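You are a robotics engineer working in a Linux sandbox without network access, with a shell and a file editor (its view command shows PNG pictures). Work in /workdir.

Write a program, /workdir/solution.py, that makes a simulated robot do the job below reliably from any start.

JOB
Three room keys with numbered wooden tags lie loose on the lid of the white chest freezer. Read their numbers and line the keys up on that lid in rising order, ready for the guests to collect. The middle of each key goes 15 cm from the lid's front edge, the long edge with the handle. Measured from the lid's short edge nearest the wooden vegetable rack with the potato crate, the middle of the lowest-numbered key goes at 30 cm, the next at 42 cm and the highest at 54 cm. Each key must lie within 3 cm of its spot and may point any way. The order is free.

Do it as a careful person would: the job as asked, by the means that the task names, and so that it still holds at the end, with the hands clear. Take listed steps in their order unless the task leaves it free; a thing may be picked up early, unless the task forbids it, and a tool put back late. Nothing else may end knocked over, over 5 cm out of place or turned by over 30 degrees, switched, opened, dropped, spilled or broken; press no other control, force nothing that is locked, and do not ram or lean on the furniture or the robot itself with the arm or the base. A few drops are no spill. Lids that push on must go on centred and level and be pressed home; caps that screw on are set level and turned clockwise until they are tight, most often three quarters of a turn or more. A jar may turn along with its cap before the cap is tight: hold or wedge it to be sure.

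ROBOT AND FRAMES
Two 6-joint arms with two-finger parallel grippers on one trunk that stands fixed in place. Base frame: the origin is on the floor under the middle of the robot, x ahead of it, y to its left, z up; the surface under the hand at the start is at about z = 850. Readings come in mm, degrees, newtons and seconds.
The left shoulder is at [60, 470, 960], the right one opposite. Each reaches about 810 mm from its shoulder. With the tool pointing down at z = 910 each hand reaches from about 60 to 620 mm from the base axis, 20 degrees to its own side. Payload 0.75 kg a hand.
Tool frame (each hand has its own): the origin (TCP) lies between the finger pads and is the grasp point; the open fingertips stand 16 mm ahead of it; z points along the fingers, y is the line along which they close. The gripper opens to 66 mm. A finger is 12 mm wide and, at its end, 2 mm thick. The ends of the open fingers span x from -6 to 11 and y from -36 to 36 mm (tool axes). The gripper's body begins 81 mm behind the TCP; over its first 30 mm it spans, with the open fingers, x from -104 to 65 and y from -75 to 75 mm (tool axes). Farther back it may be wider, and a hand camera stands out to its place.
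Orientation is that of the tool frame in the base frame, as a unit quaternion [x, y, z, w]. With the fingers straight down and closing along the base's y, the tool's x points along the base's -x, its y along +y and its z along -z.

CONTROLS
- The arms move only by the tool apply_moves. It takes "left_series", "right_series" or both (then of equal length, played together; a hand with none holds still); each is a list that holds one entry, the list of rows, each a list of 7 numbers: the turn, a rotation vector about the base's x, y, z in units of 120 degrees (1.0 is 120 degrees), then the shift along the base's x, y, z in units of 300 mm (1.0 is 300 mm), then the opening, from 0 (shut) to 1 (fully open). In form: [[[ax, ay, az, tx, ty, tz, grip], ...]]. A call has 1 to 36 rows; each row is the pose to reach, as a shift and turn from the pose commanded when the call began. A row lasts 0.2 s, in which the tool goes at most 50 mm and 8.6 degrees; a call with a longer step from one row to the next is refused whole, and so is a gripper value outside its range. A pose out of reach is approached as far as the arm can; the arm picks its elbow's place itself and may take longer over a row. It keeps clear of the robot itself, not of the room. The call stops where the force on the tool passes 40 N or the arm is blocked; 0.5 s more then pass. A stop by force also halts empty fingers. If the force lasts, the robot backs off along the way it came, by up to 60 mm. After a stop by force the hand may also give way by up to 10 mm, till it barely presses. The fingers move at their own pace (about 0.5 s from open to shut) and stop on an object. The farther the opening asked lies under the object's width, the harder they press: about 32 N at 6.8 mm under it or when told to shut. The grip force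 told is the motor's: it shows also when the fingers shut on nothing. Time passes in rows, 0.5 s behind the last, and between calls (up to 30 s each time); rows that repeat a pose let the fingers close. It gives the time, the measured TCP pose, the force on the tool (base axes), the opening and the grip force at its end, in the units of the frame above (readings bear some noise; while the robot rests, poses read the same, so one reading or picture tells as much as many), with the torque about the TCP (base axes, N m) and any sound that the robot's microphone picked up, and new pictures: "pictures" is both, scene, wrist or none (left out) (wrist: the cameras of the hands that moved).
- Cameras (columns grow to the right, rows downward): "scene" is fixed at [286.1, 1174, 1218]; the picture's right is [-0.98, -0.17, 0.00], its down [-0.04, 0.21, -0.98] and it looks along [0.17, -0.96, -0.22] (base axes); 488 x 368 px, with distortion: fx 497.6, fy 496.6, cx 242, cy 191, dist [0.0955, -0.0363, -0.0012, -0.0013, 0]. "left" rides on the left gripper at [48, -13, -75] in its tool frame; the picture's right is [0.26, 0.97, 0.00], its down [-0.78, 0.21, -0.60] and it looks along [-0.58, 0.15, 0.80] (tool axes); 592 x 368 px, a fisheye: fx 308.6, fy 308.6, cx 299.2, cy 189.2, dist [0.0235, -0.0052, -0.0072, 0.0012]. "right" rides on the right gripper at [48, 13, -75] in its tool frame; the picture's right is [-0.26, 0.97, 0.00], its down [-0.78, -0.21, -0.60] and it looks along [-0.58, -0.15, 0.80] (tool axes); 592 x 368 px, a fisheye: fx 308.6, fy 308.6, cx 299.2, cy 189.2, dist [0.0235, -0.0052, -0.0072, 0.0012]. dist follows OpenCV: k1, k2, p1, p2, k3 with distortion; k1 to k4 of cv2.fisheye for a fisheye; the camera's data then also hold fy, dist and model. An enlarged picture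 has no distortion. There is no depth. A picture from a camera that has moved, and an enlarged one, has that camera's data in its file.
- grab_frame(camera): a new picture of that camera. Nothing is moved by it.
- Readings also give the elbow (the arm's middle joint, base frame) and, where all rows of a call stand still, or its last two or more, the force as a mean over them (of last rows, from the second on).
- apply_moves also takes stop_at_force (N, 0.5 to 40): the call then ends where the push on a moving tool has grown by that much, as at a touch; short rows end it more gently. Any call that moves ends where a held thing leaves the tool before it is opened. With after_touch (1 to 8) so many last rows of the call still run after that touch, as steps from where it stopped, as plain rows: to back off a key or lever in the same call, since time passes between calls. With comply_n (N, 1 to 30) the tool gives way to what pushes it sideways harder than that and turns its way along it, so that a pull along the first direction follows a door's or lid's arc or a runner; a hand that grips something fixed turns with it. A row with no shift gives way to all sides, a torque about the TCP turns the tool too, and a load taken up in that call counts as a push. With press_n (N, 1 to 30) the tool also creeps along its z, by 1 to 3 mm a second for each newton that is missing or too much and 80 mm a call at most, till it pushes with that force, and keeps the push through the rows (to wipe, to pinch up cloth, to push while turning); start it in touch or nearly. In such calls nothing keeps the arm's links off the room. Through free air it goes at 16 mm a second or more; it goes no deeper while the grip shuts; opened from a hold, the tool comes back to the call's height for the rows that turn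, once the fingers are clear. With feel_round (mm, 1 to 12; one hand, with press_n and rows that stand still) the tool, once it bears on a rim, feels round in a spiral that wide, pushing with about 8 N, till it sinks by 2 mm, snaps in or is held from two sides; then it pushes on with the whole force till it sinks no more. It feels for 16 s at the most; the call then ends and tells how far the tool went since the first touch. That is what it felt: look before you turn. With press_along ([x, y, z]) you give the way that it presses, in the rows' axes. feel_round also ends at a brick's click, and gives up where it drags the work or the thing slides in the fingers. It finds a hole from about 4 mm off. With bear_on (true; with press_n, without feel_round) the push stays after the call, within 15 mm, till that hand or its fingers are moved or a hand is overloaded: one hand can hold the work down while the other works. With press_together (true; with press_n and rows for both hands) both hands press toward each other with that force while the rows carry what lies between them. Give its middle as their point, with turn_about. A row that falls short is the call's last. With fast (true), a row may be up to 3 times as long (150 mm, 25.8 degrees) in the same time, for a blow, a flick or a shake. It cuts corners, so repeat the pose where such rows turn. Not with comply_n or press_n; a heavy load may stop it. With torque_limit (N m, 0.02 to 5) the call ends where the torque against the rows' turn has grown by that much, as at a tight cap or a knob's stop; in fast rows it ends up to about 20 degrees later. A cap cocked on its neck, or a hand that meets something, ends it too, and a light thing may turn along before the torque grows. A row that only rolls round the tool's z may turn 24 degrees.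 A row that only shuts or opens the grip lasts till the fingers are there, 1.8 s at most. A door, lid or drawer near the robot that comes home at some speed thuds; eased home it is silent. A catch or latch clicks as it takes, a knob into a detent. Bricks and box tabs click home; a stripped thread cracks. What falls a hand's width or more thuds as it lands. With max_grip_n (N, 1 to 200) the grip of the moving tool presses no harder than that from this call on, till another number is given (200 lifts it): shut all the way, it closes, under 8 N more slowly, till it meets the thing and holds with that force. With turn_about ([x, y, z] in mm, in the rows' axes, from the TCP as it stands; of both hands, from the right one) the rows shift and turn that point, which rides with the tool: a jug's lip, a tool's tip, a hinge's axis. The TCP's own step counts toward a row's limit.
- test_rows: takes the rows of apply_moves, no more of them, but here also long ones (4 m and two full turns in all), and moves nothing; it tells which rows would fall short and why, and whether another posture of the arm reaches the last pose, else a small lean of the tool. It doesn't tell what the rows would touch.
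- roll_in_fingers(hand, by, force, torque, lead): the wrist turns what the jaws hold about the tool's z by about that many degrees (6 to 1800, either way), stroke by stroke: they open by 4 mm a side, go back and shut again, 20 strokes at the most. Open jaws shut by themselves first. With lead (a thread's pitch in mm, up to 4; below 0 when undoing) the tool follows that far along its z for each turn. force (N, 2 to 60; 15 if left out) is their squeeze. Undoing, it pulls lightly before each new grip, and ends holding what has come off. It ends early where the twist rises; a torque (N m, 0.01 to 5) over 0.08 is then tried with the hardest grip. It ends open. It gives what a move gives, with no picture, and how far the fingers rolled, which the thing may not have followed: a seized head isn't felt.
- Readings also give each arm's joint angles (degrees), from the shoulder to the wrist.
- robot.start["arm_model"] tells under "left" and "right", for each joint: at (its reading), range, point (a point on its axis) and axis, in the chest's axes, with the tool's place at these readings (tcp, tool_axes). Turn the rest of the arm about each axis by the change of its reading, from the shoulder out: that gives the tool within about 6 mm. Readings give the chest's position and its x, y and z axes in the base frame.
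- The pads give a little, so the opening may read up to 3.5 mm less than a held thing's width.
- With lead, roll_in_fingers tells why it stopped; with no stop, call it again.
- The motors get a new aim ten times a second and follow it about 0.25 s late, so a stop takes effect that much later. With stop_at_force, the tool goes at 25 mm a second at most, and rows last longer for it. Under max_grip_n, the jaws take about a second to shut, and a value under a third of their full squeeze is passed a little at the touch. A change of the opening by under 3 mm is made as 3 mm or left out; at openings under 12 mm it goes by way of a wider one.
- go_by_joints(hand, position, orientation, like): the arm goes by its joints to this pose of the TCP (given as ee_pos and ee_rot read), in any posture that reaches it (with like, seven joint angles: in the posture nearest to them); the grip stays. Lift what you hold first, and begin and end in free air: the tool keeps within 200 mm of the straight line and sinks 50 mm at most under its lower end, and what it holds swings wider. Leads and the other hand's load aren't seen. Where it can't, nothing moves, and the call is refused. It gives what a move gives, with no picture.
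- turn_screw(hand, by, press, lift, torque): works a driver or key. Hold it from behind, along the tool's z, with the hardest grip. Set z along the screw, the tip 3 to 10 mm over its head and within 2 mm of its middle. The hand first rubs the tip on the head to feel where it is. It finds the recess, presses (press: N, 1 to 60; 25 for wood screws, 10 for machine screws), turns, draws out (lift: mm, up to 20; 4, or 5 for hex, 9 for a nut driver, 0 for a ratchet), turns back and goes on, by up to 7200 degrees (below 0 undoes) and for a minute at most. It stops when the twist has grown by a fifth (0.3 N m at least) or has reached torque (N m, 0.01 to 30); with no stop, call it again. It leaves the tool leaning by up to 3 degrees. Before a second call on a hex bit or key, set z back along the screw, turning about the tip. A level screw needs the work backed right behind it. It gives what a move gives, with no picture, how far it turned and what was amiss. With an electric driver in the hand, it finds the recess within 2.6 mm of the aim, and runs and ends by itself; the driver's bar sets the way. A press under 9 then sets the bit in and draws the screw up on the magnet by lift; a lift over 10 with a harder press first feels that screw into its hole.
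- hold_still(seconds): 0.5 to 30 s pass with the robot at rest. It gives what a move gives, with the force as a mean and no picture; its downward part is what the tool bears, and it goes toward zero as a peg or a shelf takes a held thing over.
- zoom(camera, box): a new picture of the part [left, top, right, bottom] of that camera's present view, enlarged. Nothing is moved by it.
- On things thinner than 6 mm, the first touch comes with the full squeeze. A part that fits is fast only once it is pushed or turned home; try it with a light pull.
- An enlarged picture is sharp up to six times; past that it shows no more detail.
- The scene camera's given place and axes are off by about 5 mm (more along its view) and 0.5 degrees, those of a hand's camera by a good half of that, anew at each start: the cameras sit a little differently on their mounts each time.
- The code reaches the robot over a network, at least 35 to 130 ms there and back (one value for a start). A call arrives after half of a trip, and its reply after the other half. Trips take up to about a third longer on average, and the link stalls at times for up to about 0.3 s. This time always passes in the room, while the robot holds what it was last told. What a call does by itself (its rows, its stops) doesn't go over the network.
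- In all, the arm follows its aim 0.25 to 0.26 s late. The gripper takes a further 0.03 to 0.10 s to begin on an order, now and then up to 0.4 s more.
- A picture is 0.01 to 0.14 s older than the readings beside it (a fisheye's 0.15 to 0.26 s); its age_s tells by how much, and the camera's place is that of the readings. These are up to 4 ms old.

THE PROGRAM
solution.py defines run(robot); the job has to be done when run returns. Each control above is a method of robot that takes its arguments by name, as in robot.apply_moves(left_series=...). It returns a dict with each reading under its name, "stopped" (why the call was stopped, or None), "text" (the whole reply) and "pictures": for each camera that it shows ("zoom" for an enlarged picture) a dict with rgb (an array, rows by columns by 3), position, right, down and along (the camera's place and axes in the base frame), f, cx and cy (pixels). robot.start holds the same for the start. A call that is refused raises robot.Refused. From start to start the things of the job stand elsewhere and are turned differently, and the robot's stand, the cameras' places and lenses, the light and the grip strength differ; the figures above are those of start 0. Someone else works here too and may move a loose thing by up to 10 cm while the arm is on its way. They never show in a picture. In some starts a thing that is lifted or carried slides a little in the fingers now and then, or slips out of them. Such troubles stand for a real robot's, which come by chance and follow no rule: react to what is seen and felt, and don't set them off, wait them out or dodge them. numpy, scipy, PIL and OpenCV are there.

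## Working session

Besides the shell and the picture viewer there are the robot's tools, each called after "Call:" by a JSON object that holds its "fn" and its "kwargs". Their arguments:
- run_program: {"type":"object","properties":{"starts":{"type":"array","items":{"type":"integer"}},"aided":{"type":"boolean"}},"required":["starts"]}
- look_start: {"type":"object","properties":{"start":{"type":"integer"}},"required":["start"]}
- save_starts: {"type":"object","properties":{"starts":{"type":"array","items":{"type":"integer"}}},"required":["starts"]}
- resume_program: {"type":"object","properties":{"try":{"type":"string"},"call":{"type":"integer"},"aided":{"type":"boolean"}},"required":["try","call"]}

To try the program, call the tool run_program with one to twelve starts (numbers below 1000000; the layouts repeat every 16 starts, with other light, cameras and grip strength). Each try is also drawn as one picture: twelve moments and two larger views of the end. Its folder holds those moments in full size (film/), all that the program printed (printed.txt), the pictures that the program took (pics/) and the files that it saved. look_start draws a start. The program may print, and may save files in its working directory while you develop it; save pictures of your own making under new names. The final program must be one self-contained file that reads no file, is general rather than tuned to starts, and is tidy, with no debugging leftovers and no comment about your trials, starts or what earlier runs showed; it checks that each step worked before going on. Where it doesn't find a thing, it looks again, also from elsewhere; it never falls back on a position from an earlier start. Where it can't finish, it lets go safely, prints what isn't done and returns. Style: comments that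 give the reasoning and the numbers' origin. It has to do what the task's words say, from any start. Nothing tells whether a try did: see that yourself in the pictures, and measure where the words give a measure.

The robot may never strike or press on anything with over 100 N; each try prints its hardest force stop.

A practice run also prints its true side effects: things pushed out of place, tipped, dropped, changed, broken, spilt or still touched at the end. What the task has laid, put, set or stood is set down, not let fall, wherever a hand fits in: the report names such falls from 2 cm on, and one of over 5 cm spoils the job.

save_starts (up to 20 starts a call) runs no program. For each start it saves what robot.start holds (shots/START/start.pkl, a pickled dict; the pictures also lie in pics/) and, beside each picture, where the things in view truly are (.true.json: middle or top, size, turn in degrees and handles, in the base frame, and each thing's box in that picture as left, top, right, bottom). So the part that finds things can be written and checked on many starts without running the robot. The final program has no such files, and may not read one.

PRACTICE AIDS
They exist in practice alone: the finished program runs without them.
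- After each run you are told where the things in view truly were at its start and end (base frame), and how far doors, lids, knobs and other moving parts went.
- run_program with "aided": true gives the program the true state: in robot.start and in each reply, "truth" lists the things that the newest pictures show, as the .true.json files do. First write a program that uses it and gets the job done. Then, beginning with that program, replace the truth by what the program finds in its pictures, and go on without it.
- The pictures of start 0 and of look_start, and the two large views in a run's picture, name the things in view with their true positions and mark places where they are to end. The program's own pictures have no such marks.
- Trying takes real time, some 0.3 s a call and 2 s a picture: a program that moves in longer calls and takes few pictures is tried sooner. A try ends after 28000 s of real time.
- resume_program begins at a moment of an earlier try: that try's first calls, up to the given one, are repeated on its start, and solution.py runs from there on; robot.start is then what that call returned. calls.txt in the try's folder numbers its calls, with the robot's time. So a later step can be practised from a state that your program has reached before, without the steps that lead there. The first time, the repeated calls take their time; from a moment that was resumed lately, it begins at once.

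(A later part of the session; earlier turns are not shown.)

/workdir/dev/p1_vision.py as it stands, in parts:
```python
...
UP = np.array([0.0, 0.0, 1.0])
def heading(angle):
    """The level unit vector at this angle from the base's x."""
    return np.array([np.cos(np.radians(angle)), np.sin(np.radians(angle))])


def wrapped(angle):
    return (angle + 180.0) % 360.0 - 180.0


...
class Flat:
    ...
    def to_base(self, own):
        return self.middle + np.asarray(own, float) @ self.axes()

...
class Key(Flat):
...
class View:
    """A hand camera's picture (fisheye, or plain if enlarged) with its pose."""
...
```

```bash
cd /workdir/dev; cat > p2_arm.py <<'E'


# ----------------------------------------------------------------- the arms
# A pose is [x, y, z, yaw, tilt] of the TCP. At tilt 0 the fingers point down;
# with tilt they lean out toward the heading yaw. They always close level.

FULL_GAP = 66.0


class Setback(Exception):
    """A step didn't work out; the job goes on after a new look."""


def tool_turn(pose):
    return Rotation.from_euler("ZY", [pose[3], 180.0 - pose[4]], degrees=True)


def raised(pose, by):
    return np.add(pose, [0.0, 0.0, by, 0.0, 0.0])


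class Arm:
    """One arm: its reach, its calibration, its moves and its camera."""

    # Gravity and friction leave the shoulder and the elbow this far below their
    # command, in degrees, while lifting and while lowering (from the readings).
    LAG_LIFTING = np.array([1.6, 1.2])
    LAG_LOWERING = np.array([-0.7, 0.0])

    def __init__(self, robot, side):
        self.robot, self.side = robot, side
        model = robot.start["arm_model"][side]
        joints = np.array([model["point"][i] for i in (1, 3, 5)] + [model["tcp"]])
        self.shoulder = robot.start["chest position"] + joints[0] @ robot.start["chest axes"]
        self.links = np.linalg.norm(np.diff(joints, axis=0), axis=1)
        self.offsets = np.zeros(6)  # true less read angle of each joint
        self.opening = FULL_GAP
        self._read(robot.start)
        self._restart_from_readings()

    def _read(self, reply):
        self.tcp = np.array(reply[self.side + "_ee_pos"], float)
        self.tool = Rotation.from_quat(reply[self.side + "_ee_rot"])
        self.gap = reply[self.side + "_finger_gap"]

    def _restart_from_readings(self):
        """Rows count from the commanded pose, which a stop sets to the measured one."""
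        self.sent = (self.tcp, self.tool)
        self.lag = np.zeros(2)
        self.aim = self.pose()

    def posture(self, tcp, tool):
        """The six joints' angles, axes and pivots for this tool pose, elbow up.

        The angles are: bearing, upper arm from upright, elbow's bend, forearm's
        roll, wrist's bend, and the hand's roll.
        """
        upper, fore, hand = self.links
        fingers = tool.apply(UP)
        wrist = tcp - hand * fingers
        span = wrist - self.shoulder
        bearing = np.arctan2(span[1], span[0])
        bend = np.arccos(np.clip((span @ span - upper ** 2 - fore ** 2) / (2 * upper * fore), -1, 1))
        lean = (np.arctan2(np.hypot(*span[:2]), span[2])
                - np.arctan2(fore * np.sin(bend), upper + fore * np.cos(bend)))
        forearm = Rotation.from_euler("ZY", [bearing, lean + bend])
        wrist_angles = (forearm.inv() * tool).as_euler("ZYZ")
        _, hinge, ahead = forearm.as_matrix().T
        wrist_hinge = forearm.apply([-np.sin(wrist_angles[0]), np.cos(wrist_angles[0]), 0.0])
        return (np.degrees([bearing, lean, bend, *wrist_angles]),
                np.array([UP, hinge, hinge, ahead, wrist_hinge, fingers]),
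                np.array([self.shoulder, self.shoulder, wrist - fore * ahead, wrist, wrist, wrist]))

    def strain(self, pose):
        """How awkward a pose is: 0 if easy, infinite if it isn't to be used.

        The limits keep a margin to the joints' ends and to a straight wrist or
        elbow. Near a straight elbow, mere friction reads as over 40 N at the tool.
        """
        _, lean, bend, roll, wrist, hand = self.posture(np.array(pose[:3]), tool_turn(pose))[0]
        if lean > 77 or bend < 26 or abs(roll) > 115 or not 18 < wrist < 120 or abs(hand) > 160:
            return np.inf
        return (max(0.0, 50.0 - bend) / 8.0) ** 2 + max(0.0, 35.0 - wrist) / 8.0

    def sensitivity(self, tcp, tool):
        """The hand's turn (degrees) and the TCP's shift for a degree of each joint."""
        _, axes, pivots = self.posture(tcp, tool)
        return np.vstack([axes.T, np.radians(np.cross(axes, tcp - pivots)).T])

    def pose(self):
        """Where the hand truly is, by the readings and the calibration."""
        turn, shift = np.split(self.sensitivity(self.tcp, self.tool) @ self.offsets, 2)
        _, closing, fingers = (Rotation.from_rotvec(turn, degrees=True) * self.tool).as_matrix().T
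        yaw = self.unwound(self.tcp[:2], np.degrees(np.arctan2(-closing[0], closing[1])))
        tilt = np.degrees(np.arctan2(fingers[:2] @ heading(yaw), -fingers[2]))
        return np.r_[self.tcp + shift, yaw, tilt]

    def bearing(self, xy):
        return np.degrees(np.arctan2(xy[1] - self.shoulder[1], xy[0] - self.shoulder[0]))

    def unwound(self, xy, yaw):
        """This yaw within half a turn of the arm's bearing, as the wrist's range needs."""
        return self.bearing(xy) + wrapped(yaw - self.bearing(xy))

    def _commands(self, path):
        """What to command so that the hand truly follows these poses."""
        before = self.posture(self.aim[:3], tool_turn(self.aim))[0]
        for pose in path:
            tcp, tool = pose[:3], tool_turn(pose)
            angles = self.posture(tcp, tool)[0]
            # When a joint turns back, its lag changes sides within half a degree.
            self.lag = np.clip(self.lag - 5.0 * (angles - before)[1:3],
                               self.LAG_LOWERING, self.LAG_LIFTING)
            before = angles
            errors = self.offsets + np.r_[0.0, self.lag, 0.0, 0.0, 0.0]
            turn, shift = np.split(self.sensitivity(tcp, tool) @ errors, 2)
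            yield tcp - shift, Rotation.from_rotvec(-turn, degrees=True) * tool

    def move(self, *poses, step=30.0, opening=None, rest=1):
        """Go through the poses in straight lines, step mm a row, then rest some rows."""
        if opening is not None:
            self.opening = opening
        path = [self.aim]
        for pose in poses:
            way = pose - path[-1]
            count = max(np.linalg.norm(way[:3]) / step, np.linalg.norm(way[3:]) / 5.0, 1.0)
            path += list(np.linspace(path[-1], pose, int(np.ceil(count)) + 1)[1:])
        commands = list(self._commands(path[1:] + path[-1:] * rest))
        self.aim = path[-1]
        for first in range(0, len(commands), 36):
            batch = commands[first:first + 36]
            rows = [np.r_[(tool * self.sent[1].inv()).as_rotvec(degrees=True) / 120.0,
                          (tcp - self.sent[0]) / 300.0, self.opening / FULL_GAP].tolist()
                    for tcp, tool in batch]
            reply = self.robot.apply_moves(**{self.side + "_series": [rows]})
            self._read(reply)
            self.sent = batch[-1]
            print("  ", self.side[0], reply["time"], self.aim.round(0), "err", (self.pose() - self.aim).round(1), "lag", self.lag.round(1), "F", reply[self.side + "_force"], "gap", self.gap, reply["stopped"] or "", [l for l in reply["text"].split("\n") if "reach" in l or "sound" in l or "short" in l] or "")  # DEV
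            if reply["stopped"] or "out of reach" in reply["text"]:
                self._restart_from_readings()
                raise Setback(reply["stopped"] or f"the {self.side} arm fell short")

    def look(self):
        return self._view(self.robot.grab_frame(camera=self.side), self.side)

    def zoom(self, box):
        return self._view(self.robot.zoom(camera=self.side, box=box), "zoom")

    def _view(self, reply, name):
        return View(reply["pictures"][name], self.tcp, self.tool)
E
cat > rec.py <<'E'


_run = run
def run(robot):
    import pickle, time
    np.set_printoptions(suppress=True, linewidth=200, legacy='1.25')
    log = [("start", {}, robot.start)]
    class Rec:
        def __getattr__(self, name):
            a = getattr(robot, name)
            if name in ("start", "Refused"): return a
            def call(**kw):
                o = a(**kw); log.append((name, kw, o)); return o
            return call
    t = time.process_time()
    try: _run(Rec())
    finally:
        pickle.dump(log, open("log.pkl", "wb")); print("cpu", round(time.process_time() - t))
E
cat > exp2.py <<'E'

def run(robot):
    L,R=Arm(robot,'left'),Arm(robot,'right')
    keys={t['name'].split()[-1]:t for t in robot.start['truth'] if t['name'].startswith('key')}
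    def go(A,*p,look=True,**kw):
        if not np.isfinite(A.strain(p[-1])): print('skip',p);return False
        for i in range(3):
            try: A.move(*[np.array(q,float) for q in p],rest=2,**kw);break
            except Setback as e: pass
        if look: A.look()
        return True
    def hover(A,t):
        k=Key(np.array(t['centre'][:2]),t['yaw']-90)
        def gp(m,tilt): return np.r_[k.to_base([19,0])-9*np.sin(np.radians(tilt))*heading(k.yaw+m),867,k.yaw+m,tilt]
        c,m,tilt=min((A.strain(gp(m,tilt))+tilt/10+abs(m)/6,m,tilt) for m in(-20,-10,0,10,20) for tilt in range(10,51,5))
        p=gp(m,tilt);h=raised(p,40);h[:2]-=heading(p[3])*(10+tilt*1.1)
        print('key',t['name'],c,m,tilt)
        go(A,raised(h,60),look=False);go(A,h,step=15)
        go(A,raised(p,15),step=10,look=False)
        go(A,raised(h,60),look=False)
    go(L,[380,400,1130,0,0],look=False)
    go(R,[300,-300,1090,10,0],look=False)
    for p in ([440,-200,1070,60,0],[440,-200,1070,90,0],[400,-200,1110,120,0],[420,-150,1060,0,0],[400,-100,1040,-75,0],[440,-200,1120,-100,-10]): go(R,p)
    go(R,[420,-150,1060,0,0],look=False)
    hover(R,keys['seven'])
    go(R,[280,-300,1090,10,0],look=False)
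    for p in ([480,400,1150,-90,0],[440,400,1150,-70,0],[430,250,1100,-15,0],[440,200,1070,30,0],[420,250,1120,75,0]): go(L,p)
    go(L,[440,250,1060,0,0],look=False)
    hover(L,keys['four']);hover(L,keys['two'])
    for p in ([600,250,900,0,35],[550,250,900,0,35],[470,250,900,0,35],[470,100,900,0,35],[470,300,900,0,35],[600,200,900,0,35],[520,50,900,-20,35]): go(L,p,look=False,step=15)
E
cat p1_vision.py p2_arm.py exp2.py rec.py > ../solution.py
```

```text
(no output)
```

Call:
{"fn": "run_program", "kwargs": {"starts": [10,3,15,4,7,0], "aided": true}}

```text
start 10: the program crashed; ended at 78 s after 42 calls; force stops 0; side effects: none; picture: runs/006_start10/film.png
truly, at the start (base frame, mm): key of room two middle [458.0, 87.0, 854.0], turned 75.0 degrees; berry freezer lid middle [578.0, 150.0, 822.0], turned to -0.0 degrees (shut 0.0, open 80.0); key of room four middle [662.0, 194.0, 854.0], turned 110.0 degrees; key of room seven middle [626.0, -64.0, 854.0], turned 100.0 degrees
truly, at the end (base frame, mm): key of room two middle [389.0, 62.0, 854.0], turned 70.0 degrees; berry freezer lid middle [578.0, 150.0, 822.0], turned to -0.0 degrees (shut 0.0, open 80.0); key of room four middle [662.0, 194.0, 854.0], turned 110.0 degrees; key of room seven middle [626.0, -64.0, 854.0], turned 100.0 degrees; food locker door four middle [602.0, -550.0, 1026.0], turned to 0.0 degrees (shut 0.0, open 100.0)
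truly, parts that move: berry freezer lid turns from 0 (shut) to 80 (open) degrees: -0 at the start, -0 to -0 on the way, -0 at the end; food locker door four turns from 0 (shut) to 100 (open) degrees: 0 at the start, 0 to 0 on the way, 0 at the end
0.1] lag [-0.7  1.2] F [-15.4, 9.9, -10.3] gap 66.0  
   l 55.6 [ 440.  200. 1070.   30.    0.] err [ 2.6 -0.2  1.7  0.   0.4] lag [-0.7  1.2] F [-17.7, 13.8, -12.1] gap 66.0  
   l 58.5 [ 420.  250. 1120.   75.    0.] err [ 2.  -1.5  1.7 -0.3  0.8] lag [1.6 0. ] F [17.4, -10.8, 8.1] gap 66.0  
   l 62.5 [ 440.  250. 1060.    0.    0.] err [-0.3 -1.3  0.3  0.3 -0.1] lag [-0.7  0. ] F [2.7, -2.1, 8.1] gap 66.0  
key key of room four 6.659920761949705 -10 45
   l 65.5 [615. 189. 967.  10.  45.] err [-0.6  0.4 -2.9 -0.4 -0.1] lag [-0.7  1.2] F [-11.3, 8.7, 1.1] gap 66.0  
   l 67.3 [615. 189. 907.  10.  45.] err [-2.3  1.4 -4.6 -0.6 -0.1] lag [-0.7  0. ] F [2.2, -2.7, 5.7] gap 66.0  
   l 69.7 [674. 199. 882.  10.  45.] err [-1.6 -2.3 -4.  -0.7  0.1] lag [-0.7  1.2] F [-23.5, 14.3, 1.5] gap 66.0  
   l 71.5 [615. 189. 967.  10.  45.] err [-0.5  0.3 -6.5 -0.8 -0.2] lag [1.6 0. ] F [20.4, -14.0, -3.4] gap 66.0  
key key of room two 1.0 0 10
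   l 74.3 [455.  88. 967. -15.  10.] err [ 1.8 -0.1 -0.1  0.1  0.3] lag [-0.7  1.2] F [-17.3, 19.1, -6.1] gap 66.0  
   l 76.0 [455.  88. 907. -15.  10.] err [-2.3  1.5 -3.  -0.1 -0.5] lag [-0.7  0. ] F [3.8, -2.6, 6.9] gap 66.0  
   l 77.9 [475.  82. 882. -15.  10.] err [-1.4  0.  -1.8  0.1 -0.1] lag [-0.7  1.2] F [-16.9, 16.2, -0.1] gap 66.0  
cpu 0
Traceback (most recent call last):
  File "solution.py", line 591, in run
    try: _run(Rec())
         ~~~~^^^^^^^
  File "solution.py", line 574, in run
    hover(L,keys['four']);hover(L,keys['two'])
                          ~~~~~^^^^^^^^^^^^^^^
  File "solution.py", line 565, in hover
    go(A,raised(h,60),look=False)
    ~~^^^^^^^^^^^^^^^^^^^^^^^^^^^
  File "solution.py", line 553, in go
    try: A.move(*[np.array(q,float) for q in p],rest=2,**kw);break
         ~~~~~~^^^^^^^^^^^^^^^^^^^^^^^^^^^^^^^^^^^^^^^^^^^^^
  File "solution.py", line 530, in move
    reply = self.robot.apply_moves(**{self.side + "_series": [rows]})
  File "solution.py", line 588, in call
    o = a(**kw); log.append((name, kw, o)); return o
Refused: row 1 steps farther than a row can; nothing moved

start 3: the program ran to its end; ended at 100 s after 49 calls; force stops 0; side effects: none; picture: runs/006_start3/film.png
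truly, at the start (base frame, mm): key of room two middle [564.0, 97.0, 854.0], turned 75.0 degrees; berry freezer lid middle [578.0, 200.0, 822.0], turned to -0.0 degrees (shut 0.0, open 80.0); key of room four middle [537.0, 380.0, 854.0], turned 110.0 degrees; key of room seven middle [444.0, -17.0, 854.0], turned 100.0 degrees
truly, at the end (base frame, mm): key of room two middle [564.0, 97.0, 854.0], turned 75.0 degrees; berry freezer lid middle [578.0, 200.0, 822.0], turned to -0.0 degrees (shut 0.0, open 80.0); key of room four middle [537.0, 380.0, 854.0], turned 110.0 degrees; key of room seven middle [444.0, -17.0, 854.0], turned 100.0 degrees; food locker door four middle [602.0, -500.0, 1026.0], turned to 0.0 degrees (shut 0.0, open 100.0); food locker turn catch four middle [593.0, -614.0, 1025.0], turned to 0.0 degrees (shut 0.0, open 90.0)
truly, parts that move: berry freezer lid turns from 0 (shut) to 80 (open) degrees: -0 at the start, -0 to -0 on the way, -0 at the end; food locker door four turns from 0 (shut) to 100 (open) degrees: 0 at the start, 0 to 0 on the way, 0 at the end; food locker door one turns from 0 (shut) to 100 (open) degrees: 0 at the start, 0 to 0 on the way, 0 at the end; food locker turn catch four turns from 0 (shut) to 90 (open) degrees: 0 at the start, 0 to 0 on the way, 0 at the end
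50.  -90.    0.] err [ 4.1 -1.3  1.5  0.3  0.8] lag [-0.7  1.2] F [-22.2, 3.7, -15.6] gap 65.9  
   l 49.0 [ 440.  400. 1150.  -70.    0.] err [ 2.1  0.8  1.6 -0.4  0.6] lag [1.6 0. ] F [20.6, -2.2, 13.3] gap 65.9  
   l 52.4 [ 430.  250. 1100.  -15.    0.] err [ 2.8 -0.6  2.6 -0.1  0.4] lag [-0.7  1.2] F [-15.2, 10.7, -10.4] gap 65.9  
   l 55.3 [ 440.  200. 1070.   30.    0.] err [ 3.  -1.1  1.8  0.   0.5] lag [-0.7  1.2] F [-13.3, 9.4, -5.7] gap 65.9  
   l 58.3 [ 420.  250. 1120.   75.    0.] err [ 1.4 -2.5 -1.8 -0.5  1.2] lag [1.6 0. ] F [9.7, -7.7, 1.3] gap 65.9  
   l 62.5 [ 440.  250. 1060.    0.    0.] err [ 0.9 -1.6 -2.1  0.1 -0.1] lag [-0.7  0. ] F [2.2, -2.1, 5.4] gap 65.9  
key key of room four 1.0 0 10
   l 65.1 [534. 379. 967.  20.  10.] err [-1.1 -1.8 -2.5 -0.5  0.1] lag [-0.7  0. ] F [1.9, -0.4, 6.6] gap 65.9  
   l 66.9 [534. 379. 907.  20.  10.] err [-2.1 -0.7 -2.6 -0.5  0.1] lag [-0.7  0. ] F [1.5, -0.5, 6.5] gap 65.9  
   l 68.9 [553. 386. 882.  20.  10.] err [ 0.5 -1.1 -0.1  0.1  0.4] lag [-0.7  1.2] F [-15.6, 2.7, 1.4] gap 65.9  
   l 70.5 [534. 379. 967.  20.  10.] err [ 4.2  0.7  1.5 -0.   0.8] lag [1.6 1.2] F [2.5, 0.0, -7.9] gap 65.9  
key key of room two 3.0974554226106474 0 30
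   l 73.5 [536. 104. 967. -15.  30.] err [ 0.6  0.5 -2.5  0.2  0.2] lag [-0.7  1.2] F [-15.2, 12.7, -1.5] gap 65.9  
   l 75.3 [536. 104. 907. -15.  30.] err [-1.8  2.4 -4.5 -0.4 -0.3] lag [-0.7  0. ] F [2.1, -1.4, 5.6] gap 65.9  
   l 77.5 [578.  93. 882. -15.  30.] err [-1.1 -1.3 -2.6 -0.3  0.6] lag [-0.7  1.2] F [-18.6, 15.3, -0.4] gap 65.9  
   l 79.3 [536. 104. 967. -15.  30.] err [ 1.5  0.  -7.6 -0.1 -0.2] lag [1.6 0. ] F [15.7, -13.5, -0.9] gap 65.9  
   l 82.8 [600. 250. 900.   0.  35.] err [-2.6 -0.7 -4.2 -0.8 -0.2] lag [-0.7  0. ] F [1.9, -2.2, 5.9] gap 65.9  
   l 84.6 [550. 250. 900.   0.  35.] err [ 0.2  1.9 -3.4 -0.3 -0.1] lag [1.6 0. ] F [15.6, -9.2, -3.8] gap 65.9  
   l 86.8 [470. 250. 900.   0.  35.] err [ 0.5  1.3  0.2 -0.3  0.2] lag [1.6 0. ] F [12.9, -8.3, -4.9] gap 65.9  
   l 89.9 [470. 100. 900.   0.  35.] err [ 1.2 -0.2  0.3 -0.4  0.6] lag [-0.7  1.2] F [-10.2, 13.8, 0.5] gap 65.9  
   l 93.7 [470. 300. 900.   0.  35.] err [-1.4 -0.5  1.9  0.   0.3] lag [1.6 0. ] F [12.1, -8.6, -4.7] gap 65.9  
   l 97.0 [600. 200. 900.   0.  35.] err [ 1.1  0.8 -1.9  0.   0.4] lag [-0.7  1.2] F [-15.0, 10.3, -0.2] gap 65.9  
   l 100.4 [520.  50. 900. -20.  35.] err [ 2.   0.  -1.  -0.   0.4] lag [-0.7  1.2] F [-10.4, 12.1, 1.7] gap 65.9  
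cpu 1

start 15: the program ran to its end; ended at 97 s after 49 calls; force stops 0; side effects: none; picture: runs/006_start15/film.png
truly, at the start (base frame, mm): key of room two middle [637.0, 102.0, 854.0], turned 75.0 degrees; berry freezer lid middle [628.0, 100.0, 822.0], turned to -0.0 degrees (shut 0.0, open 80.0); key of room four middle [698.0, 202.0, 854.0], turned 110.0 degrees; key of room seven middle [615.0, -172.0, 854.0], turned 100.0 degrees
truly, at the end (base frame, mm): key of room two middle [637.0, 102.0, 854.0], turned 75.0 degrees; berry freezer lid middle [628.0, 100.0, 822.0], turned to -0.0 degrees (shut 0.0, open 80.0); key of room four middle [698.0, 202.0, 854.0], turned 110.0 degrees; key of room seven middle [615.0, -172.0, 854.0], turned 100.0 degrees
truly, parts that move: berry freezer lid turns from 0 (shut) to 80 (open) degrees: -0 at the start, -0 to -0 on the way, -0 at the end; food locker door four turns from 0 (shut) to 100 (open) degrees: 0 at the start, 0 to 0 on the way, 0 at the end
[ 3.4 -0.8  1.5  0.2  0.9] lag [-0.7  1.2] F [-23.3, 2.9, -17.6] gap 65.9  
   l 47.7 [ 440.  400. 1150.  -70.    0.] err [ 0.7  1.9  3.9 -0.1  0.4] lag [1.6 0. ] F [20.5, -2.3, 13.9] gap 65.9  
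   l 50.9 [ 430.  250. 1100.  -15.    0.] err [ 1.3  0.7  2.  -0.1 -0.2] lag [-0.7  1.2] F [-16.2, 10.7, -9.5] gap 65.9  
   l 53.7 [ 440.  200. 1070.   30.    0.] err [ 2.2 -0.3  1.1  0.   0.2] lag [-0.7  1.2] F [-18.0, 13.9, -9.7] gap 65.9  
   l 56.5 [ 420.  250. 1120.   75.    0.] err [ 1.2 -1.4  2.  -0.5  0.6] lag [1.6 0. ] F [18.5, -11.6, 9.7] gap 65.9  
   l 60.5 [ 440.  250. 1060.    0.    0.] err [ 0.2  0.  -2.1  0.1 -0.5] lag [-0.7  0. ] F [3.3, -3.1, 7.9] gap 65.9  
key key of room four 9.285868051974669 -20 50
   l 63.5 [644. 208. 967.   0.  50.] err [-0.7  0.6 -3.4 -0.6 -0.5] lag [-0.7  1.2] F [-16.4, 9.0, 1.3] gap 65.9  
   l 65.2 [644. 208. 907.   0.  50.] err [-1.8  2.5 -5.  -0.3 -0.3] lag [-0.7  0. ] F [3.7, -2.1, 4.5] gap 65.9  
   l 67.6 [709. 208. 882.   0.  50.] err [-1.6 -0.6 -4.7 -0.8 -0.2] lag [-0.7  1.2] F [-23.1, 12.7, 2.2] gap 65.9  
   l 69.4 [644. 208. 967.   0.  50.] err [-0.5  1.4 -6.7 -0.8 -0.5] lag [1.6 0. ] F [20.0, -11.3, -2.6] gap 65.9  
key key of room two 5.621788860036952 0 45
   l 71.2 [592. 114. 967. -15.  45.] err [ 0.2  0.1 -2.2 -0.4 -0. ] lag [-0.7  1.2] F [-10.0, 7.9, -0.5] gap 65.9  
   l 72.9 [592. 114. 907. -15.  45.] err [-2.   2.3 -4.9 -0.4 -0.7] lag [-0.7  0. ] F [2.4, -2.7, 6.2] gap 65.9  
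   l 75.3 [649.  99. 882. -15.  45.] err [-2.   0.2 -4.8 -0.6  0.1] lag [-0.7  1.2] F [-21.8, 17.0, 0.2] gap 65.9  
   l 77.0 [592. 114. 967. -15.  45.] err [ 1.1  2.  -6.2 -0.6 -0.5] lag [1.6 0. ] F [19.3, -15.0, -2.3] gap 65.9  
   l 80.2 [600. 250. 900.   0.  35.] err [-2.4  1.  -4.2 -0.5 -0.2] lag [1.3 0. ] F [16.3, -8.7, -2.8] gap 65.9  
   l 82.0 [550. 250. 900.   0.  35.] err [-1.5  2.3 -1.6 -0.3 -0.3] lag [1.6 0. ] F [15.0, -7.8, -2.7] gap 65.9  
   l 84.1 [470. 250. 900.   0.  35.] err [-0.3  1.6  2.  -0.3  0.2] lag [1.6 0. ] F [13.2, -8.7, -3.8] gap 65.9  
   l 87.1 [470. 100. 900.   0.  35.] err [ 0.4  0.4 -0.2 -0.8  0.3] lag [-0.7  1.2] F [-9.9, 14.5, -0.4] gap 65.9  
   l 90.8 [470. 300. 900.   0.  35.] err [-1.5  0.4  3.5 -0.4  0.1] lag [1.6 0. ] F [12.2, -10.0, -4.0] gap 65.9  
   l 94.0 [600. 200. 900.   0.  35.] err [ 0.8  1.3 -1.3 -0.1  0.2] lag [-0.7  1.2] F [-17.4, 13.2, -0.2] gap 65.9  
   l 97.3 [520.  50. 900. -20.  35.] err [-0.8  1.2 -3.  -0.2 -0. ] lag [-0.7  1.2] F [-15.1, 16.0, -1.1] gap 65.9  
cpu 1

start 4: the program crashed; ended at 80 s after 42 calls; force stops 0; side effects: none; picture: runs/006_start4/film.png
truly, at the start (base frame, mm): key of room two middle [525.0, 155.0, 854.0], turned 75.0 degrees; berry freezer lid middle [578.0, 150.0, 822.0], turned to -0.0 degrees (shut 0.0, open 80.0); key of room four middle [677.0, 164.0, 854.0], turned 110.0 degrees; key of room seven middle [664.0, -97.0, 854.0], turned 100.0 degrees
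truly, at the end (base frame, mm): key of room two middle [525.0, 155.0, 854.0], turned 75.0 degrees; berry freezer lid middle [578.0, 150.0, 822.0], turned to -0.0 degrees (shut 0.0, open 80.0); key of room four middle [677.0, 164.0, 854.0], turned 110.0 degrees; key of room seven middle [664.0, -97.0, 854.0], turned 100.0 degrees; food locker door four middle [602.0, -550.0, 1026.0], turned to 0.0 degrees (shut 0.0, open 100.0)
truly, parts that move: berry freezer lid turns from 0 (shut) to 80 (open) degrees: -0 at the start, -0 to -0 on the way, -0 at the end; food locker door four turns from 0 (shut) to 100 (open) degrees: 0 at the start, 0 to 0 on the way, 0 at the end
  1.2] F [-16.2, 9.7, -9.8] gap 65.9  
   l 57.2 [ 440.  200. 1070.   30.    0.] err [ 3.  -1.4  2.5 -0.3  0.4] lag [-0.7  1.2] F [-16.5, 12.4, -7.8] gap 65.9  
   l 60.2 [ 420.  250. 1120.   75.    0.] err [ 1.5 -2.6  2.5 -0.3  0.9] lag [1.6 0. ] F [17.5, -12.3, 9.8] gap 65.9  
   l 64.4 [ 440.  250. 1060.    0.    0.] err [ 0.3 -1.7 -0.2  0.   0. ] lag [-0.7  0. ] F [1.5, -2.2, 6.9] gap 65.9  
key key of room four 8.993411662555767 -20 50
   l 67.4 [623. 170. 967.   0.  50.] err [ 1.3  0.3 -1.7 -0.2  0.1] lag [-0.7  1.2] F [-16.0, 12.0, 0.7] gap 65.9  
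   l 69.2 [623. 170. 907.   0.  50.] err [-1.   1.7 -5.  -0.5  0.1] lag [-0.7  0. ] F [0.2, -0.3, 5.4] gap 65.9  
   l 71.8 [688. 170. 882.   0.  50.] err [-0.7 -2.3 -3.4 -0.5  0.3] lag [-0.7  1.2] F [-21.8, 13.6, 3.1] gap 65.9  
   l 73.7 [623. 170. 967.   0.  50.] err [ 2.2  0.2 -7.  -0.4 -0.3] lag [1.6 0. ] F [19.6, -13.6, -4.0] gap 65.9  
key key of room two 1.1262311128724658 0 10
   l 76.5 [522. 156. 967. -15.  10.] err [ 1.9 -0.6 -0.7  0.2  0.4] lag [-0.7  1.2] F [-17.9, 13.3, -5.3] gap 65.9  
   l 78.3 [522. 156. 907. -15.  10.] err [-1.6  1.  -1.8 -0.  -0.3] lag [-0.7  0. ] F [2.8, -0.9, 5.3] gap 65.9  
   l 80.3 [542. 150. 882. -15.  10.] err [ 0.3 -2.1 -0.6 -0.1  0.3] lag [-0.7  1.2] F [-21.2, 14.8, -2.6] gap 65.9  
cpu 0
Traceback (most recent call last):
  File "solution.py", line 591, in run
    try: _run(Rec())
         ~~~~^^^^^^^
  File "solution.py", line 574, in run
    hover(L,keys['four']);hover(L,keys['two'])
                          ~~~~~^^^^^^^^^^^^^^^
  File "solution.py", line 565, in hover
    go(A,raised(h,60),look=False)
    ~~^^^^^^^^^^^^^^^^^^^^^^^^^^^
  File "solution.py", line 553, in go
    try: A.move(*[np.array(q,float) for q in p],rest=2,**kw);break
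         ~~~~~~^^^^^^^^^^^^^^^^^^^^^^^^^^^^^^^^^^^^^^^^^^^^^
  File "solution.py", line 530, in move
    reply = self.robot.apply_moves(**{self.side + "_series": [rows]})
  File "solution.py", line 588, in call
    o = a(**kw); log.append((name, kw, o)); return o
Refused: row 1 steps farther than a row can; nothing moved

start 7: the program ran to its end; ended at 99 s after 49 calls; force stops 0; side effects: none; picture: runs/006_start7/film.png
truly, at the start (base frame, mm): key of room two middle [432.0, 178.0, 854.0], turned 75.0 degrees; berry freezer lid middle [578.0, 150.0, 822.0], turned to -0.0 degrees (shut 0.0, open 80.0); key of room four middle [620.0, 175.0, 854.0], turned 110.0 degrees; key of room seven middle [624.0, -120.0, 854.0], turned 100.0 degrees
truly, at the end (base frame, mm): key of room two middle [432.0, 178.0, 854.0], turned 75.0 degrees; berry freezer lid middle [578.0, 150.0, 822.0], turned to -0.0 degrees (shut 0.0, open 80.0); key of room four middle [620.0, 175.0, 854.0], turned 110.0 degrees; key of room seven middle [624.0, -120.0, 854.0], turned 100.0 degrees; food locker door four middle [602.0, -551.0, 1026.0], turned to 0.0 degrees (shut 0.0, open 100.0)
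truly, parts that move: berry freezer lid turns from 0 (shut) to 80 (open) degrees: -0 at the start, -0 to -0 on the way, -0 at the end; food locker door four turns from 0 (shut) to 100 (open) degrees: 0 at the start, 0 to 0 on the way, 0 at the end
  400. 1150.  -90.    0.] err [ 3.2 -1.5  1.9  0.2  0.7] lag [-0.7  1.2] F [-21.9, 2.4, -16.6] gap 66.0  
   l 48.0 [ 440.  400. 1150.  -70.    0.] err [1.6 1.3 2.8 0.2 0.6] lag [1.6 0. ] F [19.6, -3.4, 12.3] gap 66.0  
   l 51.3 [ 430.  250. 1100.  -15.    0.] err [3.  0.8 1.6 0.2 0.4] lag [-0.7  1.2] F [-15.2, 10.4, -10.5] gap 66.0  
   l 54.1 [ 440.  200. 1070.   30.    0.] err [ 2.4  0.7  0.  -0.2  0.3] lag [-0.7  1.2] F [-15.3, 12.7, -7.9] gap 66.0  
   l 56.9 [ 420.  250. 1120.   75.    0.] err [ 0.9 -3.3 -0.2 -0.7  0.9] lag [1.6 0. ] F [9.2, -6.5, 0.6] gap 66.0  
   l 61.0 [ 440.  250. 1060.    0.    0.] err [ 0.1 -0.6 -0.4  0.3  0. ] lag [-0.7  0. ] F [0.8, -2.5, 6.7] gap 66.0  
key key of room four 4.699236665790704 0 45
   l 64.0 [576. 159. 967.  20.  45.] err [-0.2  0.4 -3.5 -0.2  0.3] lag [-0.7  1.2] F [-14.7, 13.6, -0.8] gap 66.0  
   l 65.7 [576. 159. 907.  20.  45.] err [-1.9  2.3 -5.7  0.1  0. ] lag [-0.7  0. ] F [3.3, -1.7, 6.0] gap 66.0  
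   l 68.2 [632. 179. 882.  20.  45.] err [-1.5 -1.  -4.  -0.3  0.1] lag [-0.7  1.2] F [-18.5, 14.3, 3.2] gap 66.0  
   l 69.9 [576. 159. 967.  20.  45.] err [ 0.3  1.4 -4.1 -0.1  0.2] lag [1.6 0. ] F [16.5, -12.7, -3.1] gap 66.0  
key key of room two 1.0 0 10
   l 72.9 [429. 179. 967. -15.  10.] err [-0.4 -2.2 -1.   0.2  0.4] lag [1.6 0. ] F [13.2, -12.1, -1.0] gap 66.0  
   l 74.6 [429. 179. 907. -15.  10.] err [-3.3 -0.7 -1.3 -0.1 -0.3] lag [-0.7  0. ] F [2.0, -1.7, 5.8] gap 66.0  
   l 76.5 [449. 173. 882. -15.  10.] err [-1.7 -1.   0.3  0.   0.2] lag [-0.7  1.2] F [-11.8, 8.5, 1.5] gap 66.0  
   l 78.0 [429. 179. 967. -15.  10.] err [ 1.4 -0.8  1.5  0.2  0.8] lag [1.6 1.2] F [1.9, -0.3, -8.3] gap 66.0  
   l 81.8 [600. 250. 900.   0.  35.] err [-0.9 -1.7 -2.  -0.4  0.2] lag [-0.7  1.2] F [-9.4, 3.8, 2.0] gap 66.0  
   l 83.6 [550. 250. 900.   0.  35.] err [ 0.3  2.8 -3.   0.1  0. ] lag [1.6 0. ] F [15.3, -8.7, -4.1] gap 66.0  
   l 85.7 [470. 250. 900.   0.  35.] err [-0.7  2.   1.8  0.1  0.2] lag [1.6 0. ] F [11.9, -8.7, -3.8] gap 66.0  
   l 88.7 [470. 100. 900.   0.  35.] err [ 1.2  0.  -1.2 -0.4  0.6] lag [-0.7  1.2] F [-10.0, 14.0, 0.4] gap 66.0  
   l 92.5 [470. 300. 900.   0.  35.] err [-0.6 -0.5  2.8 -0.3  0.3] lag [1.6 0. ] F [12.0, -5.7, -4.5] gap 66.0  
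   l 95.7 [600. 200. 900.   0.  35.] err [ 1.5  1.8 -2.4 -0.1  0.4] lag [-0.7  1.2] F [-15.6, 11.0, -0.7] gap 66.0  
   l 99.0 [520.  50. 900. -20.  35.] err [ 0.7 -0.6 -0.8 -0.   0.2] lag [-0.7  1.2] F [-13.7, 16.1, -0.7] gap 66.0  
cpu 1

start 0: the program ran to its end; ended at 97 s after 49 calls; force stops 0; side effects: none; picture: runs/006_start0/film.png
truly, at the start (base frame, mm): key of room two middle [577.0, 111.0, 854.0], turned 75.0 degrees; berry freezer lid middle [578.0, 150.0, 822.0], turned to -0.0 degrees (shut 0.0, open 80.0); key of room four middle [658.0, 282.0, 854.0], turned 110.0 degrees; key of room seven middle [567.0, -145.0, 854.0], turned 100.0 degrees
truly, at the end (base frame, mm): key of room two middle [577.0, 111.0, 854.0], turned 75.0 degrees; berry freezer lid middle [578.0, 150.0, 822.0], turned to -0.0 degrees (shut 0.0, open 80.0); key of room four middle [658.0, 282.0, 854.0], turned 110.0 degrees; key of room seven middle [519.0, -79.0, 854.0], turned 125.0 degrees; food locker door four middle [602.0, -550.0, 1026.0], turned to 0.0 degrees (shut 0.0, open 100.0)
truly, parts that move: berry freezer lid turns from 0 (shut) to 80 (open) degrees: -0 at the start, -0 to -0 on the way, -0 at the end; food locker door four turns from 0 (shut) to 100 (open) degrees: 0 at the start, 0 to 0 on the way, 0 at the end
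3.6 -0.8  1.6  0.2  0.6] lag [-0.7  1.2] F [-22.3, 4.2, -18.8] gap 65.9  
   l 46.5 [ 440.  400. 1150.  -70.    0.] err [ 1.1  1.2  3.2 -0.1  0.4] lag [1.6 0. ] F [20.6, -2.6, 13.8] gap 65.9  
   l 49.7 [ 430.  250. 1100.  -15.    0.] err [ 1.3  0.1  2.7 -0.2  0. ] lag [-0.7  1.2] F [-15.9, 10.9, -10.0] gap 65.9  
   l 52.6 [ 440.  200. 1070.   30.    0.] err [ 1.9  0.7  1.  -0.2  0.7] lag [-0.7  1.2] F [-17.2, 13.0, -9.4] gap 65.9  
   l 55.4 [ 420.  250. 1120.   75.    0.] err [ 0.4 -2.  -0.3 -0.5  1.1] lag [1.6 0. ] F [4.6, -3.5, -4.1] gap 65.9  
   l 59.4 [ 440.  250. 1060.    0.    0.] err [ 0.  -1.2  0.2  0.2 -0. ] lag [-0.7  0. ] F [2.6, -1.7, 7.4] gap 65.9  
key key of room four 3.6128530282113487 0 35
   l 62.2 [625. 270. 967.  20.  35.] err [-0.9 -0.9 -2.4 -0.6 -0.1] lag [-0.7  1.2] F [-18.9, 8.9, -2.2] gap 65.9  
   l 64.0 [625. 270. 907.  20.  35.] err [-1.   1.2 -3.3 -0.3  0. ] lag [-0.7  0. ] F [3.7, -1.8, 6.6] gap 65.9  
   l 66.2 [671. 287. 882.  20.  35.] err [-0.  -0.9 -1.8 -0.3  0.6] lag [-0.7  1.2] F [-24.0, 10.0, 0.0] gap 65.9  
   l 68.0 [625. 270. 967.  20.  35.] err [ 2.   1.2 -5.3 -0.1 -0.1] lag [1.6 0. ] F [23.1, -10.8, -0.7] gap 65.9  
key key of room two 3.1488160496412765 0 30
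   l 70.7 [549. 118. 967. -15.  30.] err [ 3.   1.1 -1.9 -0.1  0.3] lag [-0.7  1.2] F [-17.9, 14.4, -4.5] gap 65.9  
   l 72.4 [549. 118. 907. -15.  30.] err [-1.4  1.8 -4.1 -0.2 -0.3] lag [-0.7  0. ] F [3.5, -2.6, 6.2] gap 65.9  
   l 74.5 [591. 107. 882. -15.  30.] err [-1.6 -0.8 -4.5 -0.1  0.6] lag [-0.7  1.2] F [-21.5, 16.5, -1.1] gap 65.9  
   l 76.2 [549. 118. 967. -15.  30.] err [ 0.5 -1.6 -5.9 -0.2 -0.1] lag [1.6 0. ] F [20.2, -15.4, 0.3] gap 65.9  
   l 79.4 [600. 250. 900.   0.  35.] err [-2.4 -0.8 -3.9 -0.4 -0.1] lag [-0.7  0. ] F [2.8, -1.3, 6.1] gap 65.9  
   l 81.1 [550. 250. 900.   0.  35.] err [-1.   0.3 -2.6 -0.2 -0.1] lag [1.6 0. ] F [16.2, -9.8, -4.3] gap 65.9  
   l 83.3 [470. 250. 900.   0.  35.] err [-0.2  2.8  1.2 -0.1  0.4] lag [1.6 0. ] F [13.5, -10.2, -3.1] gap 65.9  
   l 86.2 [470. 100. 900.   0.  35.] err [ 1.  -0.4 -1.2 -0.6  0.5] lag [-0.7  1.2] F [-11.2, 14.8, 0.4] gap 65.9  
   l 90.0 [470. 300. 900.   0.  35.] err [ 0.  -0.3  4.3 -0.2  0.3] lag [1.6 0. ] F [12.6, -8.3, -4.1] gap 65.9  
   l 93.2 [600. 200. 900.   0.  35.] err [ 0.4 -0.3 -2.  -0.3  0.5] lag [-0.7  1.2] F [-17.6, 11.0, -0.6] gap 65.9  
   l 96.5 [520.  50. 900. -20.  35.] err [ 0.6 -0.2 -2.  -0.2  0.5] lag [-0.7  1.2] F [-12.9, 15.4, -1.0] gap 65.9  
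cpu 1
```

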